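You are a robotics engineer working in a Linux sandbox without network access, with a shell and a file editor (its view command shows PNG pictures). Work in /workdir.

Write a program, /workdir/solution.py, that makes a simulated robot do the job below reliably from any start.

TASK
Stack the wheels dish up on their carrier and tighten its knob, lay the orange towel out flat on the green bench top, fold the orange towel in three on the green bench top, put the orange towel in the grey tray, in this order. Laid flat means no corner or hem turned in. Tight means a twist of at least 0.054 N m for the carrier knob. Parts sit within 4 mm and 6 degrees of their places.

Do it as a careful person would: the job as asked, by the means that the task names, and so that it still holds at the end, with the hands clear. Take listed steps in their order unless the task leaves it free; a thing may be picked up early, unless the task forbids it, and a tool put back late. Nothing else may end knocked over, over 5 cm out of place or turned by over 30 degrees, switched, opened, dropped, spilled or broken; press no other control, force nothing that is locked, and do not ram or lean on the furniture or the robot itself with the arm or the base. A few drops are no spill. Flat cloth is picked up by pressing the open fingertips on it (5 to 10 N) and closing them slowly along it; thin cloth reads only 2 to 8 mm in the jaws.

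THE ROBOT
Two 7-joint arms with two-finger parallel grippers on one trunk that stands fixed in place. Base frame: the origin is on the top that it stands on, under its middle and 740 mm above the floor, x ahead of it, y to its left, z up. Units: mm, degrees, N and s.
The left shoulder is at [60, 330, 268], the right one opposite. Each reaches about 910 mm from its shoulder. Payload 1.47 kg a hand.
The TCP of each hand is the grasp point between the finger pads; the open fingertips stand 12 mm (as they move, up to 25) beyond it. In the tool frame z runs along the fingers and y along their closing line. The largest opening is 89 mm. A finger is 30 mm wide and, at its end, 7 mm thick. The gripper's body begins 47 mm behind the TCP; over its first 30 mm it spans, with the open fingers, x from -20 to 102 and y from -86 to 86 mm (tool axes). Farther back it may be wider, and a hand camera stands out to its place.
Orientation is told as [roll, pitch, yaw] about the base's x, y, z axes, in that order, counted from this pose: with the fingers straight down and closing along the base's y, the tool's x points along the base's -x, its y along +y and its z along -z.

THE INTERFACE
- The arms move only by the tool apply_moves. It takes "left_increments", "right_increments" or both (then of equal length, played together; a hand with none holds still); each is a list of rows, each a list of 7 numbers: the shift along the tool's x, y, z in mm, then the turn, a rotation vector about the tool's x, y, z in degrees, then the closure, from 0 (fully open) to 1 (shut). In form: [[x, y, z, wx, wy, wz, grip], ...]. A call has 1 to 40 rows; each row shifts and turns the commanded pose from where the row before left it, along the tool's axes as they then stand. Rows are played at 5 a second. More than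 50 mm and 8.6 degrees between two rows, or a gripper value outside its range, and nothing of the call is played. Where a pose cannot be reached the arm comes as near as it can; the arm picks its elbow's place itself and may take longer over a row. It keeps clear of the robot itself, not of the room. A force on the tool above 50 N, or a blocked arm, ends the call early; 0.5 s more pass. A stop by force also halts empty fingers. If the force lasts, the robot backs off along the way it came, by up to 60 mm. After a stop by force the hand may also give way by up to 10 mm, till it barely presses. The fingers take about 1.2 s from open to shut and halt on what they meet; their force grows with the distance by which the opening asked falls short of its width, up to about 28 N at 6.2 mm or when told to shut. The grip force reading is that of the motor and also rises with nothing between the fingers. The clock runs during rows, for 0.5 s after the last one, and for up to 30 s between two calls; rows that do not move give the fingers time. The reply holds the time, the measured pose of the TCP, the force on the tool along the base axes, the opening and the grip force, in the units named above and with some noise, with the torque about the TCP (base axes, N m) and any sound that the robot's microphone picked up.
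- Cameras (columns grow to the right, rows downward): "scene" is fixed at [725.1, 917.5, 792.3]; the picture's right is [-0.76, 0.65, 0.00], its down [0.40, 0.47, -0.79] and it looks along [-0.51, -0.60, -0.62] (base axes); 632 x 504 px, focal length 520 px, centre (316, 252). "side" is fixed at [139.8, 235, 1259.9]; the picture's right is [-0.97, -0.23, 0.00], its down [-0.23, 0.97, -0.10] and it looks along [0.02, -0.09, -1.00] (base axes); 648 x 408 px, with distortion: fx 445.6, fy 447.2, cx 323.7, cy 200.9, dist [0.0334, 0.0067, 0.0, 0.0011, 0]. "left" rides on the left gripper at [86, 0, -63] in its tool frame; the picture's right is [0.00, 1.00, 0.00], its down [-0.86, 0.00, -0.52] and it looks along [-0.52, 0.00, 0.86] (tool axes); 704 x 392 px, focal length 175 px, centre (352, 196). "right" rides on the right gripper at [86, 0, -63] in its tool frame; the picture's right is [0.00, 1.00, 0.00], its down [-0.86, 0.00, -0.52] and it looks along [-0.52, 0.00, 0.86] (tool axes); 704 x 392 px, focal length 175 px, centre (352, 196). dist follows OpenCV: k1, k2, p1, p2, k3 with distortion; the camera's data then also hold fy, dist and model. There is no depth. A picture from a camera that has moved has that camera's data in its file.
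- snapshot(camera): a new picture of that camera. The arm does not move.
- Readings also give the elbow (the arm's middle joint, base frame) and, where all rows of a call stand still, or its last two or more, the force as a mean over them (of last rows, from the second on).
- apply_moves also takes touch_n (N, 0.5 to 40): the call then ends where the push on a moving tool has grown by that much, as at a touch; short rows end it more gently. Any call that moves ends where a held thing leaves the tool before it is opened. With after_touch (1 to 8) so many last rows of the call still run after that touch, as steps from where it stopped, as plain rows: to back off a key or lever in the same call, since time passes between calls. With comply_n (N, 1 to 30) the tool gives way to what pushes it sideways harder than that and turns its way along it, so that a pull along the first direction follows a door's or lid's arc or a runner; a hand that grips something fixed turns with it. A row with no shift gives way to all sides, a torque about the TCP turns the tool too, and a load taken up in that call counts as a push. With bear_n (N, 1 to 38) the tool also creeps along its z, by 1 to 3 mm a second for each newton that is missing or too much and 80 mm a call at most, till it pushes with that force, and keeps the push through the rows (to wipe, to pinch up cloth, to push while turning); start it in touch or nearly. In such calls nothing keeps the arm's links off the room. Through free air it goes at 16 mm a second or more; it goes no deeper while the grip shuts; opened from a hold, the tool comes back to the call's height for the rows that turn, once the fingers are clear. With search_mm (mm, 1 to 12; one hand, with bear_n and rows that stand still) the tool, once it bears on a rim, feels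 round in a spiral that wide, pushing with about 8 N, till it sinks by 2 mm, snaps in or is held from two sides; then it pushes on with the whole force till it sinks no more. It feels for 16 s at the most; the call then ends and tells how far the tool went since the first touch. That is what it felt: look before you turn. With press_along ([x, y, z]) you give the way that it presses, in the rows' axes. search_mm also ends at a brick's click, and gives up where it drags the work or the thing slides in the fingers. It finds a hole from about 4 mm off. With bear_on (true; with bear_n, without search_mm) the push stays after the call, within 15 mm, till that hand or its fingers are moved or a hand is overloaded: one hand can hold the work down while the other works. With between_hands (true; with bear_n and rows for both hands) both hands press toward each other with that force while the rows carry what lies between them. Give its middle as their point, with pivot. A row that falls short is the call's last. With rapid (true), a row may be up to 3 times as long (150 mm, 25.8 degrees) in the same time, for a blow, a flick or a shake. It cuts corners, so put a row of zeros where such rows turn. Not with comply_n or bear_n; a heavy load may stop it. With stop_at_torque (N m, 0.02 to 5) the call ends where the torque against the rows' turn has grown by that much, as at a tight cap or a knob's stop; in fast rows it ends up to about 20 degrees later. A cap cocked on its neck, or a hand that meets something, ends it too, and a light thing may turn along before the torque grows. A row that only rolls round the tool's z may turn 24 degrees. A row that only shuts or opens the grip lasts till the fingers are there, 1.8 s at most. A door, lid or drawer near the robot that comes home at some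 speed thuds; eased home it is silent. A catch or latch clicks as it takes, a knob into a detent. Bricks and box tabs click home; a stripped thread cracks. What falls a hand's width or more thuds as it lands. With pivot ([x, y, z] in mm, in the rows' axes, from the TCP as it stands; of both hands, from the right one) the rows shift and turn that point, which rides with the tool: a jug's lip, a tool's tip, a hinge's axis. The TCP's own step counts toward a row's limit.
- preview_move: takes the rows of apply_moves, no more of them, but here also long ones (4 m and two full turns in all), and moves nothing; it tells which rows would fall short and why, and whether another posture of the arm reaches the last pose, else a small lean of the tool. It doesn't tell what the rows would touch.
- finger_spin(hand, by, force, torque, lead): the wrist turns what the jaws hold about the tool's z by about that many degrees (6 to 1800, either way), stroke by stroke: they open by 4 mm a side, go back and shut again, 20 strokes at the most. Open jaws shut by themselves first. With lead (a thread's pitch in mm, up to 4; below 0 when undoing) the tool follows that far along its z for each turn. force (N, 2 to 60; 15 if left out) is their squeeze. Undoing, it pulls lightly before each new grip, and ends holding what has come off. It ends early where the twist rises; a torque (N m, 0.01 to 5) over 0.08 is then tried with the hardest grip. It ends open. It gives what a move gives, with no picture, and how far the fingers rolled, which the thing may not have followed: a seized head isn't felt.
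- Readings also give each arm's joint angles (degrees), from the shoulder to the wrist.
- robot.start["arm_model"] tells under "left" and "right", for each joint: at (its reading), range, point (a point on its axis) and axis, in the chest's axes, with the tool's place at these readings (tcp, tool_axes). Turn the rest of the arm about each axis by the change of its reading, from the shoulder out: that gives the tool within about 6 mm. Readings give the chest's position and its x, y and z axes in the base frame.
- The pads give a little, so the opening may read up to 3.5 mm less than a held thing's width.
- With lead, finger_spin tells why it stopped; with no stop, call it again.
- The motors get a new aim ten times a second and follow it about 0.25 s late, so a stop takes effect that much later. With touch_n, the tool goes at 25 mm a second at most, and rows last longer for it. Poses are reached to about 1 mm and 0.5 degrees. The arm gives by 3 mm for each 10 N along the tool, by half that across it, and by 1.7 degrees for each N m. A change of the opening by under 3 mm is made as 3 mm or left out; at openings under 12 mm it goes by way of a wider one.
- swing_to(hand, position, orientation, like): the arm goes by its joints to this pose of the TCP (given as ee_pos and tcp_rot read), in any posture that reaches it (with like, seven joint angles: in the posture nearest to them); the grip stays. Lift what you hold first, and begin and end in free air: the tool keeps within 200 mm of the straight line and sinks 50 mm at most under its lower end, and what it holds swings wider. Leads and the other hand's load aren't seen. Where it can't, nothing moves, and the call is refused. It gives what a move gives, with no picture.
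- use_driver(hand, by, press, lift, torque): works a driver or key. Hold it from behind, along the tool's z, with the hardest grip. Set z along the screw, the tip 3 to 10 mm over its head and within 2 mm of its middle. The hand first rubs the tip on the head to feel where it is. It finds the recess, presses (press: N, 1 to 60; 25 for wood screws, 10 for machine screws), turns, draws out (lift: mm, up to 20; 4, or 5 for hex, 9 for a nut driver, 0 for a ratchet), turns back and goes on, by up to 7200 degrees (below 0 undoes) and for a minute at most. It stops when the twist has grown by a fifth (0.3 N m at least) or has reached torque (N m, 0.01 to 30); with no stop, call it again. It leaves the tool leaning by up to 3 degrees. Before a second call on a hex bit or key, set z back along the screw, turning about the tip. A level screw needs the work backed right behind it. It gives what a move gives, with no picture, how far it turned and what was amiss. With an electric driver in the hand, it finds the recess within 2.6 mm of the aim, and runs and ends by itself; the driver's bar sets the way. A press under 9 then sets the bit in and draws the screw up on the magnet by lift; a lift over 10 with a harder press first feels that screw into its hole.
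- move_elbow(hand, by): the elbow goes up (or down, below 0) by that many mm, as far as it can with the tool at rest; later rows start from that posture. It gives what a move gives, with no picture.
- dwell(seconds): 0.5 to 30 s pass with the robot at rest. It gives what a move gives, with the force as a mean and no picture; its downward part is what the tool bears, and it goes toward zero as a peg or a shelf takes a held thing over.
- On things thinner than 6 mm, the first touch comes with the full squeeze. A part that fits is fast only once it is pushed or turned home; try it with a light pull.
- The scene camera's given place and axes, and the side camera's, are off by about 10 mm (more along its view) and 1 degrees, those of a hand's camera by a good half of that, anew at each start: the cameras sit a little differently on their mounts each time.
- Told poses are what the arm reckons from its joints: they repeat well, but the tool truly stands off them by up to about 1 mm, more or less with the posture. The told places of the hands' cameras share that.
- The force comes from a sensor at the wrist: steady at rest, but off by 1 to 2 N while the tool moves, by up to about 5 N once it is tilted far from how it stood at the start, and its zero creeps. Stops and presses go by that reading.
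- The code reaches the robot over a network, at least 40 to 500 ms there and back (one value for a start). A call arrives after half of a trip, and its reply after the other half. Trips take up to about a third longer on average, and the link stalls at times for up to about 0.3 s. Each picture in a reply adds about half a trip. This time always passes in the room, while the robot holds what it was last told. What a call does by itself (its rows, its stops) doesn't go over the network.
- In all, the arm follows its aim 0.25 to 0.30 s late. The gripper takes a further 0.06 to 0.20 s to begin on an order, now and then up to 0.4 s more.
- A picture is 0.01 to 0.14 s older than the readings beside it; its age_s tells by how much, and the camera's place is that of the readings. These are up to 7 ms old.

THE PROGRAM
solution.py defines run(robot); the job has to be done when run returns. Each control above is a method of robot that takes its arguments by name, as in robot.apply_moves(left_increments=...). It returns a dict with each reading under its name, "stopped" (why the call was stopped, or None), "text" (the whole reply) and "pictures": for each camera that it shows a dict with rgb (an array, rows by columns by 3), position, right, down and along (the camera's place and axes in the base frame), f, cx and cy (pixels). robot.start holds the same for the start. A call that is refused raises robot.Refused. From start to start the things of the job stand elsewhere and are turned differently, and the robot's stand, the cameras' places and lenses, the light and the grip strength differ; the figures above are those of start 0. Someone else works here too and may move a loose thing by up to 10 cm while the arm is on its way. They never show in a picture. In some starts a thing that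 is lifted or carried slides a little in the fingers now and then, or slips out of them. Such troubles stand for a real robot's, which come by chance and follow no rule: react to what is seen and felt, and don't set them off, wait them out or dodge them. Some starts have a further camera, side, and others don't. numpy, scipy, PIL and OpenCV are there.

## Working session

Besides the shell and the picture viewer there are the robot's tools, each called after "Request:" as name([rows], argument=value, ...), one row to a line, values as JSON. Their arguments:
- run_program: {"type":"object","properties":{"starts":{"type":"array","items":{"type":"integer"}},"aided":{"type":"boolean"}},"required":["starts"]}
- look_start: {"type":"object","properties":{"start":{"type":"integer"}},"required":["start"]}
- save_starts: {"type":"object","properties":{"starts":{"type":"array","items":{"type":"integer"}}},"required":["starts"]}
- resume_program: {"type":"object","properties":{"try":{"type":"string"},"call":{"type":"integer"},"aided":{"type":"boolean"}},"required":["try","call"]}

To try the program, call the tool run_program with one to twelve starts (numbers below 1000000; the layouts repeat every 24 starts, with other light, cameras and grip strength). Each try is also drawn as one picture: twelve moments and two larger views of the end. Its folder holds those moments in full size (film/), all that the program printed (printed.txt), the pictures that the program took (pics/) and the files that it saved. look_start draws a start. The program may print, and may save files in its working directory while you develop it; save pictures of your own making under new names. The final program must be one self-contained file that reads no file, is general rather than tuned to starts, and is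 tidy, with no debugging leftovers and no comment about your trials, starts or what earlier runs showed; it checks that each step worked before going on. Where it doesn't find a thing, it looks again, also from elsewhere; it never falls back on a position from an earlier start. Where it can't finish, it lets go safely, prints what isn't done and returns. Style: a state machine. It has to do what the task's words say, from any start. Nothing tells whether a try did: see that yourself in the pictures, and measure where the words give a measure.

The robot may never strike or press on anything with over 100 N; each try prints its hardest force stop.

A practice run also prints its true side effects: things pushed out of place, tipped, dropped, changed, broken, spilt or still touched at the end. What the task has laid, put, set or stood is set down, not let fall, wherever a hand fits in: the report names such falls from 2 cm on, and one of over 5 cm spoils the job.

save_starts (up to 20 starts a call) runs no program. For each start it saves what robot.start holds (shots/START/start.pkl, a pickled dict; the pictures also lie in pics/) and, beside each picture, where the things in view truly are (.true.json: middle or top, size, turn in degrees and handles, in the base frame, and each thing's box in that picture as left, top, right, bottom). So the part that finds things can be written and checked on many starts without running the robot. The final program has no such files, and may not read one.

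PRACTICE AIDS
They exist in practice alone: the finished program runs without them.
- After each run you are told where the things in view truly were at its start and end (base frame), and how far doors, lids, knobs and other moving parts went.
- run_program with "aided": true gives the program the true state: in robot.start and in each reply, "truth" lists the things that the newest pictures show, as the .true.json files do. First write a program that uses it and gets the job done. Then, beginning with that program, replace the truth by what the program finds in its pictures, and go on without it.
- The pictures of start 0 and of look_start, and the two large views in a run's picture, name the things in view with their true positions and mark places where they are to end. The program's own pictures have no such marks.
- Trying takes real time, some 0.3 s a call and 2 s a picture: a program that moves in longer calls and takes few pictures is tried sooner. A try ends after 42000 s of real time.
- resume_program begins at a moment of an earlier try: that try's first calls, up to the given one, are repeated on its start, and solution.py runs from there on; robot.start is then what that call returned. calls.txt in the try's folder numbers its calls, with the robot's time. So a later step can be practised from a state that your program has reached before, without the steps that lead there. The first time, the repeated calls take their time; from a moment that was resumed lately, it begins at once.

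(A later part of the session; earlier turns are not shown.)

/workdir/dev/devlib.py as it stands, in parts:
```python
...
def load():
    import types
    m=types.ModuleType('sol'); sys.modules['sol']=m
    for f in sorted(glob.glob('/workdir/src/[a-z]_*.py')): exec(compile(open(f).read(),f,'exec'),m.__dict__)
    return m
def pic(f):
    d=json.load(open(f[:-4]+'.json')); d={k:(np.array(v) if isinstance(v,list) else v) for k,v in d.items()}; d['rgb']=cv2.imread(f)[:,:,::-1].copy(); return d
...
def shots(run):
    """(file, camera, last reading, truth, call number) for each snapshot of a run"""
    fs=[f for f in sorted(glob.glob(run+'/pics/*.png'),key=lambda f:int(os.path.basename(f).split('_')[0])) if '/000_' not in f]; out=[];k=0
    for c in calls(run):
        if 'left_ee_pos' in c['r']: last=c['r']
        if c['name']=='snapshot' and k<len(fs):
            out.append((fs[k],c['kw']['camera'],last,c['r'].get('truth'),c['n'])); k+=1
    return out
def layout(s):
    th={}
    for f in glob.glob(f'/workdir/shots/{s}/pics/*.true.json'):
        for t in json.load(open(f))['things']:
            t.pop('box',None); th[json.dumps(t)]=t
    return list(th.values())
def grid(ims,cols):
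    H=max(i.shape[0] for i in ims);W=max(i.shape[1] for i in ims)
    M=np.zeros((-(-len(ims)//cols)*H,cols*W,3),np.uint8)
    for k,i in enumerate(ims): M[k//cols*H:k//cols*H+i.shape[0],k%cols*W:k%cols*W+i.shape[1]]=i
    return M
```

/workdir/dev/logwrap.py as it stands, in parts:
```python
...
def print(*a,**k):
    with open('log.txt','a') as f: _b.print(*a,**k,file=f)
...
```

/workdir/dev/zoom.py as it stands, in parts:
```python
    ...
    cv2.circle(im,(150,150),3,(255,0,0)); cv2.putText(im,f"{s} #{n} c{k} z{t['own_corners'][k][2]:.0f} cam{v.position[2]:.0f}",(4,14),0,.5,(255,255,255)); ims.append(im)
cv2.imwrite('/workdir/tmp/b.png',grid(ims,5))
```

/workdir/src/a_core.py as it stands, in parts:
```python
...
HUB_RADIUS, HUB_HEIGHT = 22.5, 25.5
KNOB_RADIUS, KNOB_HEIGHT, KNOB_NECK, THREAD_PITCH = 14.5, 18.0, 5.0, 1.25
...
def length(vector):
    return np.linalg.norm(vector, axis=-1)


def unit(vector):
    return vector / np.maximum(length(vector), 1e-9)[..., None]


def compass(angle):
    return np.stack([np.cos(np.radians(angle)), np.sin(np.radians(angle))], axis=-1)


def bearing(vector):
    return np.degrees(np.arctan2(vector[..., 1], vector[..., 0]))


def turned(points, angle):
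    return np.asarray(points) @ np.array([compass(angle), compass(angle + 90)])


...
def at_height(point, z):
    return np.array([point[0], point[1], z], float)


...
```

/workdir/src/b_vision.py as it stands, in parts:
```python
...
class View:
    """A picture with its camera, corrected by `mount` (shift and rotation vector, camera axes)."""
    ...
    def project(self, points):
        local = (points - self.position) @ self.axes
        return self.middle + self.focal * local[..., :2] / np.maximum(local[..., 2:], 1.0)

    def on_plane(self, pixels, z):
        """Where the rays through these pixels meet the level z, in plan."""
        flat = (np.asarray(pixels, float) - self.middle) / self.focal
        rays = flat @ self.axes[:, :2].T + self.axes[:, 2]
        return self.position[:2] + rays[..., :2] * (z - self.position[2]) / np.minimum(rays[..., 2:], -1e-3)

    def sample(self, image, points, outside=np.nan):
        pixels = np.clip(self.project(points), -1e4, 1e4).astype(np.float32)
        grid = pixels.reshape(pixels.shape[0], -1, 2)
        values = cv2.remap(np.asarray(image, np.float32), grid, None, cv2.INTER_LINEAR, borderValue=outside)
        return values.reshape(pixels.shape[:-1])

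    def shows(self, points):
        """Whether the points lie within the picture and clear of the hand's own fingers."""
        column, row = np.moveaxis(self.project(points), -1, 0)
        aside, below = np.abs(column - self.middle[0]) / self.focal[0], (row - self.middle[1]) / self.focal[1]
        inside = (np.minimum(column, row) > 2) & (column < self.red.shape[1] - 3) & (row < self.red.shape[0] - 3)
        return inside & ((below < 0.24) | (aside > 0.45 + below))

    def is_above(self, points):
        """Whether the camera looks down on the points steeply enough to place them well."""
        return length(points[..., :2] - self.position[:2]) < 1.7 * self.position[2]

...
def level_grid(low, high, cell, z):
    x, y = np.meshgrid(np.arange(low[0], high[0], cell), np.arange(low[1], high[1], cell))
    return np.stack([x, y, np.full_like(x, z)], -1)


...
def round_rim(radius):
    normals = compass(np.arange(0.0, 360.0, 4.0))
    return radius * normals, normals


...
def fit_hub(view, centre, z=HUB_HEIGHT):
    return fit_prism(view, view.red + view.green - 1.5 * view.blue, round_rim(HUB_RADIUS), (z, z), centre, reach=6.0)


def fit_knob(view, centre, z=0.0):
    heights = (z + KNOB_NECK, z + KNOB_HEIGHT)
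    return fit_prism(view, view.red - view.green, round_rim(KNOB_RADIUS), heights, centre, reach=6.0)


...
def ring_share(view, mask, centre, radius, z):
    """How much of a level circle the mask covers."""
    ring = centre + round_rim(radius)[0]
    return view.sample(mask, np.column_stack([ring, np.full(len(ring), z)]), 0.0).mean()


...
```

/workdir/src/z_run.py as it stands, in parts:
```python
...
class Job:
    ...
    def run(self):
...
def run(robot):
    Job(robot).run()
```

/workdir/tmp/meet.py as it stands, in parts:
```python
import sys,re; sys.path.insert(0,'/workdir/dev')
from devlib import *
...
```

```bash
cd /workdir; cat > dev/parts.py <<'E'
"""parts.py run:call:name[:x:y] ... : rectified 90 mm patches round a part"""
import sys; sys.path.insert(0,'/workdir/dev')
from devlib import *
S=load(); ims=[]
for a in sys.argv[1:]:
    run,n,name,*xy=a.split(':'); f,cam,last,tr,n=[x for x in shots(f'/workdir/runs/{run}') if x[4]>=int(n) and x[1] not in('scene','side')][0]
    v=S.View(pic(f)); T=[x for x in tr if x['name'].endswith(name) and 'centre' in x]
    t=min(T,key=lambda t:S.length(np.array(t['centre'][:2])-[float(q) for q in xy]) if xy else -t['tilt']); c=np.array(t['centre'][:2]); R=45 if name=='wheel' else 30
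    g=S.level_grid(c-R,c+R-.01,R/130,t['foot_top_z'][1]); px=v.project(g).astype(np.float32); im=cv2.remap(cv2.imread(f),px,None,cv2.INTER_CUBIC); im=np.ascontiguousarray(im.transpose(1,0,2)[::-1,::-1])[:260,:260].copy()
    cv2.putText(im,f"{run[9:]} #{n} tilt{t['tilt']} d{S.length(v.position-t['centre']):.0f}",(4,14),0,.5,(255,255,255)); ims.append(im)
cv2.imwrite('/workdir/tmp/b.png',grid(ims,5))
E
R=017_start115; python3 dev/parts.py $R:75:wheel $R:85:wheel $R:87:wheel $R:91:wheel $R:115:wheel $R:75:wheel:313:324 $R:22:wheel:511:117 $R:25:wheel:400:27 $R:55:wheel:115:223 $R:85:wheel:271:59 $R:159:knob $R:177:knob $R:179:knob $R:183:knob 017_start100:129:knob 017_start107:164:knob 017_start107:172:knob 017_start107:176:knob 017_start107:143:knob 017_start107:146:knob
```

```text
(no output)
```

View /workdir/tmp/b.png

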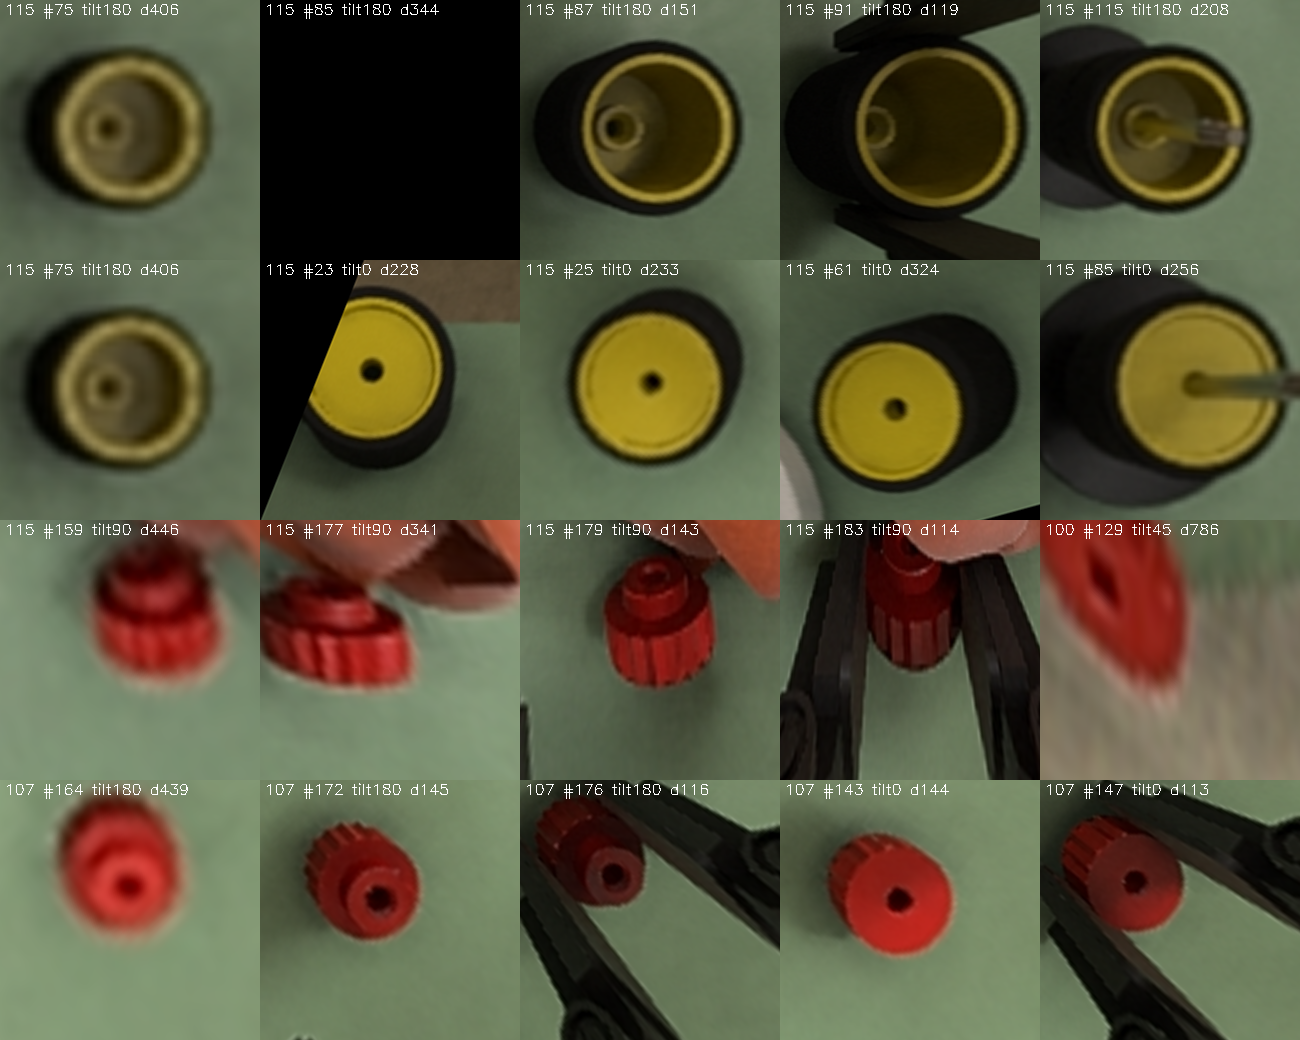

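```bash
cd /workdir; cat > tmp/att.py <<'E'
import sys; sys.path.insert(0,'/workdir/dev')
from devlib import *
S=load()
src='''
Rest = namedtuple("Rest", "centre tilt way match")
KNOB_RESTS = [(0.0, 0.0, 9.0), (180.0, 0.0, 9.0)] + [(tilt, way, z) for tilt, z in ((42.0, 13.0), (90.0, 14.5)) for way in np.arange(0.0, 360.0, 12.0)]
NECK=7.0; NR=8.0
def knob_rest(view, near):
    cell, reach = 0.5, 44.0
    low = near - reach
    grid = level_grid(low, near + reach, cell, 9.0)
    red = view.sample((view.red - view.green - 3.0 * np.maximum(view.green - view.blue, 0)), grid, 0.0).clip(0)
    seen = (red / (0.55 * np.percentile(red, 97) + 1.0)).clip(0, 1).astype(np.float32)
    rests = []
    for tilt, way, z in KNOB_RESTS:
        axes = Rotation.from_rotvec([*(tilt * compass(way + 90.0)), 0.0], degrees=True).as_matrix()
        def disc(radius, *levels):
            rims = np.concatenate([np.column_stack([round_rim(radius)[0][::3], np.full(30, level - 9.0)]) for level in levels])
            places = view.on_plane(view.project(at_height(near, z) + rims @ axes.T), 9.0)
            return cv2.convexHull(((places - low) / cell).round().astype(np.int32))
        drawing = np.zeros_like(seen)
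        cv2.fillConvexPoly(drawing, disc(KNOB_RADIUS, NECK, KNOB_HEIGHT), 1.0)
        cv2.fillConvexPoly(drawing, disc(NR, 0.0, NECK), 1.0)
        facing = unit(view.position - at_height(near, z)) @ axes[:, 2]
        cv2.fillConvexPoly(drawing, disc(2.8, KNOB_HEIGHT * (facing > 0)), -1.0)
        match = cv2.matchTemplate(seen, drawing[24:-24, 24:-24], cv2.TM_CCOEFF_NORMED)
        _, best, _, place = cv2.minMaxLoc(match)
        rests.append(Rest(near + cell * (np.array(place) - 24), tilt, way, best))
    return rests
def dish(view, centre, z=HUB_HEIGHT):
    yellow = view.red + view.green - 2 * view.blue
    return ring_share(view, yellow, centre, 13.0, z) / ring_share(view, yellow, centre, 20.5, z)
'''
exec(src,S.__dict__)
W={0:[],180:[]}
for run in sorted(glob.glob('/workdir/runs/017_start*')):
    for f,cam,last,tr,n in shots(run):
        if cam not in S.HANDS or n==0: continue
        v=None
        for t in tr:
            if 'centre' not in t: continue
            c=np.array(t['centre'])
            if t['name']=='carrier knob' and c[2]<16:
                v=v or S.View(pic(f)); d=S.length(v.position-c)
                if not v.shows(c) or not v.is_above(c) or d<130 or d>(470 if t['tilt']>5 else 200): continue
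                R=S.knob_rest(v,c[:2]+[2,-1]); b={k:max([r for r in R if r.tilt==k],key=lambda r:r.match) for k in (0,42,90,180)}; w=max(R,key=lambda r:r.match)
                print(run[-9:],n,'d%.0f'%d,'true',t['tilt'],'->',w.tilt,w.way,(w.centre-c[:2]).round(),' '.join('%.3f'%b[k].match for k in b),'' if abs(w.tilt-t['tilt'])<10 else 'WRONG')
            if t['name']=='dish wheel' and c[2]<16:
                v=v or S.View(pic(f)); d=S.length(v.position-c)
                if not v.shows(c) or not v.is_above(c): continue
                fit=S.fit_hub(v,c[:2])
                if fit.share>.6: W[t['tilt'] if t['tilt'] in W else 0].append((round(float(S.dish(v,fit.centre)),2),round(d)))
print(sorted(W[0])[:12],len(W[0])); print(sorted(W[180]))
E
python3 tmp/att.py | cut -c1-200; python3 - <<'E'
import sys; sys.path.insert(0,'/workdir/dev')
from devlib import *
print({t['tilt'] for s in range(20) for t in layout(s) if t['name'] in('dish wheel','carrier knob')})
E
```

```text
_start100 92 d154 true 0 -> 90.0 108.0 [ 1. -2.] 0.879 0.878 0.904 0.883 WRONG
_start100 167 d138 true 45 -> 90.0 144.0 [-1. -0.] 0.829 0.889 0.918 0.756 WRONG
_start101 98 d140 true 0 -> 42.0 228.0 [10.  6.] 0.770 0.901 0.869 0.842 WRONG
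_start101 120 d152 true 0 -> 90.0 132.0 [0. 6.] 0.801 0.858 0.874 0.854 WRONG
_start102 87 d178 true 0 -> 42.0 108.0 [ 6. -8.] 0.869 0.912 0.891 0.846 WRONG
_start102 135 d152 true 0 -> 90.0 180.0 [ 0. -1.] 0.819 0.852 0.866 0.866 WRONG
_start107 110 d132 true 0 -> 90.0 300.0 [ 2. -9.] 0.709 0.825 0.840 0.763 WRONG
_start107 127 d194 true 0 -> 42.0 132.0 [14. -8.] 0.659 0.781 0.753 0.774 WRONG
_start107 143 d144 true 0 -> 42.0 240.0 [2. 2.] 0.666 0.826 0.818 0.723 WRONG
_start107 164 d439 true 180 -> 90.0 84.0 [8. 0.] 0.655 0.822 0.823 0.683 WRONG
_start107 172 d145 true 180 -> 90.0 120.0 [6. 5.] 0.590 0.783 0.783 0.672 WRONG
_start108 98 d152 true 0 -> 90.0 204.0 [ 0. -0.] 0.903 0.885 0.914 0.852 WRONG
_start110 95 d152 true 0 -> 90.0 48.0 [ 4. -4.] 0.790 0.857 0.867 0.843 WRONG
_start113 157 d150 true 0 -> 90.0 240.0 [ 4. -1.] 0.868 0.849 0.899 0.864 WRONG
_start115 136 d153 true 0 -> 90.0 192.0 [ 0. -1.] 0.875 0.875 0.901 0.882 WRONG
_start115 159 d446 true 90 -> 42.0 180.0 [ -4. -12.] 0.747 0.862 0.841 0.765 WRONG
_start115 165 d373 true 90 -> 90.0 180.0 [  2. -10.] 0.718 0.790 0.853 0.597 
_start115 171 d418 true 90 -> 90.0 48.0 [-10.  -7.] 0.731 0.855 0.871 0.714 
_start115 177 d341 true 90 -> 90.0 180.0 [-2. -2.] 0.727 0.815 0.861 0.760 
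_start115 179 d143 true 90 -> 90.0 192.0 [-5. -2.] 0.864 0.861 0.901 0.713 
_start115 205 d413 true 180 -> 90.0 84.0 [-2.  4.] 0.770 0.876 0.879 0.793 WRONG
_start115 211 d457 true 180 -> 90.0 132.0 [ 2. -0.] 0.562 0.747 0.759 0.644 WRONG
_start115 215 d259 true 180 -> 180.0 0.0 [-2.  8.] 0.872 0.844 0.811 0.904 
_start115 217 d153 true 180 -> 90.0 264.0 [-0.  0.] 0.792 0.860 0.875 0.864 WRONG
17_start7 117 d151 true 0 -> 90.0 216.0 [-0.  1.] 0.851 0.868 0.896 0.878 WRONG
17_start7 145 d152 true 0 -> 90.0 108.0 [ 2. -2.] 0.832 0.855 0.882 0.868 WRONG
7_start97 93 d138 true 0 -> 42.0 168.0 [10. -2.] 0.896 0.929 0.895 0.830 WRONG
7_start97 106 d152 true 0 -> 90.0 180.0 [ 6. -0.] 0.896 0.878 0.912 0.853 WRONG
7_start98 28 d167 true 0 -> 42.0 96.0 [-4.  0.] 0.895 0.929 0.886 0.685 WRONG
7_start98 147 d149 true 0 -> 90.0 0.0 [ 2. -0.] 0.842 0.867 0.895 0.881 WRONG
7_start99 108 d142 true 0 -> 42.0 264.0 [-4. -0.] 0.661 0.828 0.807 0.718 WRONG
[(0.88, 319), (0.99, 151), (1.0, 152), (1.02, 139), (1.03, 152), (1.03, 152), (1.03, 245), (1.04, 140), (1.05, 237), (1.06, 140), (1.06, 149), (1.06, 239)] 598
[(0.67, 406), (0.89, 151)]
{0}
```

```bash
cd /workdir; cat > tmp/att.py <<'E'
import sys; sys.path.insert(0,'/workdir/dev')
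from devlib import *
S=load()
src='''
def hole(view, centre):
    places = level_grid(centre - 10.0, centre + 10.1, 0.5, KNOB_HEIGHT)
    red = view.sample(view.red, places, 0.0)
    dark = np.ones((1,))
    around = cv2.morphologyEx(red, cv2.MORPH_CLOSE, cv2.getStructuringElement(cv2.MORPH_ELLIPSE, (19, 19)))
    ratio = cv2.GaussianBlur(red / (around + 1.0), (0, 0), 2.0)
    return places.reshape(-1, 3)[ratio.argmin(), :2], ratio.min()
def dish(view, centre, z=HUB_HEIGHT):
    yellow = view.red + view.green - 2 * view.blue
    return ring_share(view, yellow, centre, 15.0, z) / max(ring_share(view, yellow, centre, r, z) for r in (20.,21.,22.,23.))
'''
exec(src,S.__dict__)
W={0:[],180:[]}
for run in sorted(glob.glob('/workdir/runs/017_start*')):
    M=[l for l in open(run+'/log.txt') if 'mounts' in l]; M=eval(M[0][11:]) if M else None
    for f,cam,last,tr,n in shots(run):
        if cam not in S.HANDS or n==0: continue
        v=None; mk=lambda:S.View(pic(f),np.array(M[cam]) if M else np.zeros(6))
        for t in tr:
            if 'centre' not in t: continue
            c=np.array(t['centre'])
            if t['name']=='carrier knob' and c[2]<16:
                v=v or mk(); d=S.length(v.position-c)
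                if not v.shows(c) or not v.is_above(c) or d<130 or d>(470 if t['tilt']>5 else 200): continue
                fit=S.fit_knob(v,c[:2]); fit=S.fit_knob(v,fit.centre); h,ratio=S.hole(v,fit.centre); away=fit.centre-v.position[:2]; slope=S.length(away)/(v.position[2]-18)
                print(run[-9:],n,'d%.0f'%d,'true',t['tilt'],'share %.2f grown %.1f'%(fit.share,fit.grown),'err',(fit.centre-c[:2]).round(),'slope %.2f'%slope,'hole',S.turned(h-fit.centre,-S.bearing(away)).round(1),'%.2f'%ratio)
            if t['name']=='dish wheel' and c[2]<16:
                v=v or mk(); d=S.length(v.position-c)
                if not v.shows(c) or not v.is_above(c): continue
                fit=S.fit_hub(v,c[:2])
                if t['tilt']>5: print('   wheel',n,'d%.0f'%d,'share %.2f grown %.1f'%(fit.share,fit.grown),(fit.centre-c[:2]).round(1),round(float(S.dish(v,fit.centre)),2))
                elif fit.share>.6: W[0].append((round(float(S.dish(v,fit.centre)),2),round(d)))
print(sorted(W[0])[:12],len(W[0]))
E
python3 tmp/att.py | cut -c1-200
```

```text
_start100 92 d154 true 0 share 1.00 grown -0.3 err [-1.  2.] slope 0.78 hole [-1.   0.4] 0.43
_start100 167 d138 true 45 share 0.61 grown 0.6 err [-7.  0.] slope 1.41 hole [-5.1 -3.2] 0.35
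_start101 98 d142 true 0 share 1.00 grown -0.4 err [ 0. -1.] slope 1.75 hole [-1.4  0.4] 0.42
_start101 120 d153 true 0 share 0.97 grown -0.3 err [0. 1.] slope 0.69 hole [-0.5 -0. ] 0.25
_start102 87 d180 true 0 share 0.99 grown -0.3 err [ 0. -1.] slope 1.84 hole [-1.  -0.4] 0.32
_start102 135 d157 true 0 share 1.00 grown -0.3 err [-0. -0.] slope 0.74 hole [-0.5  0.2] 0.28
_start107 110 d132 true 0 share 1.00 grown -1.2 err [ 2. -9.] slope 0.48 hole [-1.1  0.4] 0.28
_start107 127 d194 true 0 share 0.41 grown -0.1 err [-0. -7.] slope 1.39 hole [-6.2 10.2] 0.92
_start107 143 d144 true 0 share 1.00 grown -1.6 err [1. 2.] slope 0.75 hole [-1.   0.4] 0.36
_start107 164 d439 true 180 share 1.00 grown -2.6 err [6. 1.] slope 0.66 hole [1.1 0.2] 0.83
_start107 172 d145 true 180 share 0.92 grown -1.7 err [4. 4.] slope 0.74 hole [2.1 0.1] 0.30
_start108 98 d150 true 0 share 1.00 grown -0.3 err [1. 1.] slope 0.80 hole [-1.1  0.1] 0.34
_start110 95 d158 true 0 share 1.00 grown -0.3 err [-1.  0.] slope 0.71 hole [-0.5  0.1] 0.32
_start113 157 d152 true 0 share 0.94 grown -0.3 err [0. 0.] slope 0.80 hole [-0.7  0.2] 0.18
   wheel 75 d406 share 1.00 grown 2.5 [-0.1 -0.3] 0.72
   wheel 87 d151 share 0.89 grown 1.9 [ 0.5 -3. ] 0.54
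_start115 136 d153 true 0 share 1.00 grown -0.4 err [-5. -2.] slope 0.79 hole [-1.1  0.3] 0.37
_start115 159 d446 true 90 share 0.80 grown -2.3 err [ -7. -13.] slope 0.72 hole [-6.4 11.1] 0.75
_start115 165 d373 true 90 share 0.72 grown -2.3 err [-1. -9.] slope 1.14 hole [-12.4   6.8] 0.75
_start115 171 d418 true 90 share 0.90 grown -3.0 err [-12.  -4.] slope 0.58 hole [-8.6 11.2] 0.68
_start115 177 d341 true 90 share 0.67 grown -1.2 err [-7. -5.] slope 0.96 hole [-11.7   0.5] 0.70
_start115 179 d143 true 90 share 0.78 grown -0.6 err [-10.  -2.] slope 0.81 hole [-9.9 10.1] 0.56
_start115 205 d413 true 180 share 1.00 grown -1.8 err [-2.  7.] slope 0.51 hole [ 0.5 -0.2] 0.75
_start115 211 d457 true 180 share 0.70 grown -1.3 err [-2. -1.] slope 0.71 hole [-10.   -1.3] 0.77
_start115 215 d259 true 180 share 1.00 grown -0.5 err [-1.  8.] slope 0.11 hole [0.6 0.3] 0.33
_start115 217 d153 true 180 share 1.00 grown -1.2 err [-2.  0.] slope 0.79 hole [2.8 0.2] 0.37
17_start7 117 d152 true 0 share 1.00 grown -0.3 err [0. 0.] slope 0.76 hole [-0.8 -0.8] 0.34
17_start7 145 d153 true 0 share 1.00 grown -0.4 err [-1.  0.] slope 0.75 hole [-0.6  0.4] 0.28
7_start97 93 d131 true 0 share 1.00 grown -0.4 err [-0. -0.] slope 1.80 hole [-1.6  0.3] 0.48
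7_start97 106 d145 true 0 share 1.00 grown -0.4 err [ 1. -0.] slope 0.73 hole [-1.1  0.8] 0.35
7_start98 28 d165 true 0 share 1.00 grown -0.5 err [ 1. -1.] slope 1.93 hole [-1.1 -0.2] 0.45
7_start98 147 d148 true 0 share 1.00 grown -0.3 err [ 1. -0.] slope 0.71 hole [-0.7  0.2] 0.41
7_start99 108 d164 true 0 share 1.00 grown -0.5 err [-0.  0.] slope 0.73 hole [-0.5 -0.1] 0.32
[(0.94, 144), (0.97, 141), (0.97, 323), (0.98, 140), (1.0, 152), (1.01, 157), (1.02, 157), (1.02, 245), (1.03, 139), (1.04, 134), (1.04, 237), (1.04, 242)] 607
```

```bash
cd /workdir; ls; wc -l src/*.py; ls dev; ls tries 2>/dev/null | head -30
```

```text
__pycache__
dev
pics
runs
shots
solution.py
src
start0
tmp
   491 src/a_core.py
   408 src/b_vision.py
   217 src/c_cell.py
   299 src/d_wheels.py
   304 src/e_cloth.py
   319 src/f_towel.py
    79 src/z_run.py
  2117 total
at.py
base0.py
brief.py
build.sh
corner.py
devlib.py
dry.py
dryall.sh
dryx.py
e1.py
e2.py
e3.py
ear.py
ed.py
fake.py
fakebot.py
foldmove.py
held.py
knob.py
logwrap.py
mont.py
mounts.json
ops.py
parts.py
pinch.py
plan.py
resume.py
short.py
show.py
slips.py
spin.py
story.py
stowpics.py
tale.py
tops.py
tuck.py
x10.py
x6.py
x7.py
x8.py
x9.py
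xb.sh
xv.sh
zoom.py
```

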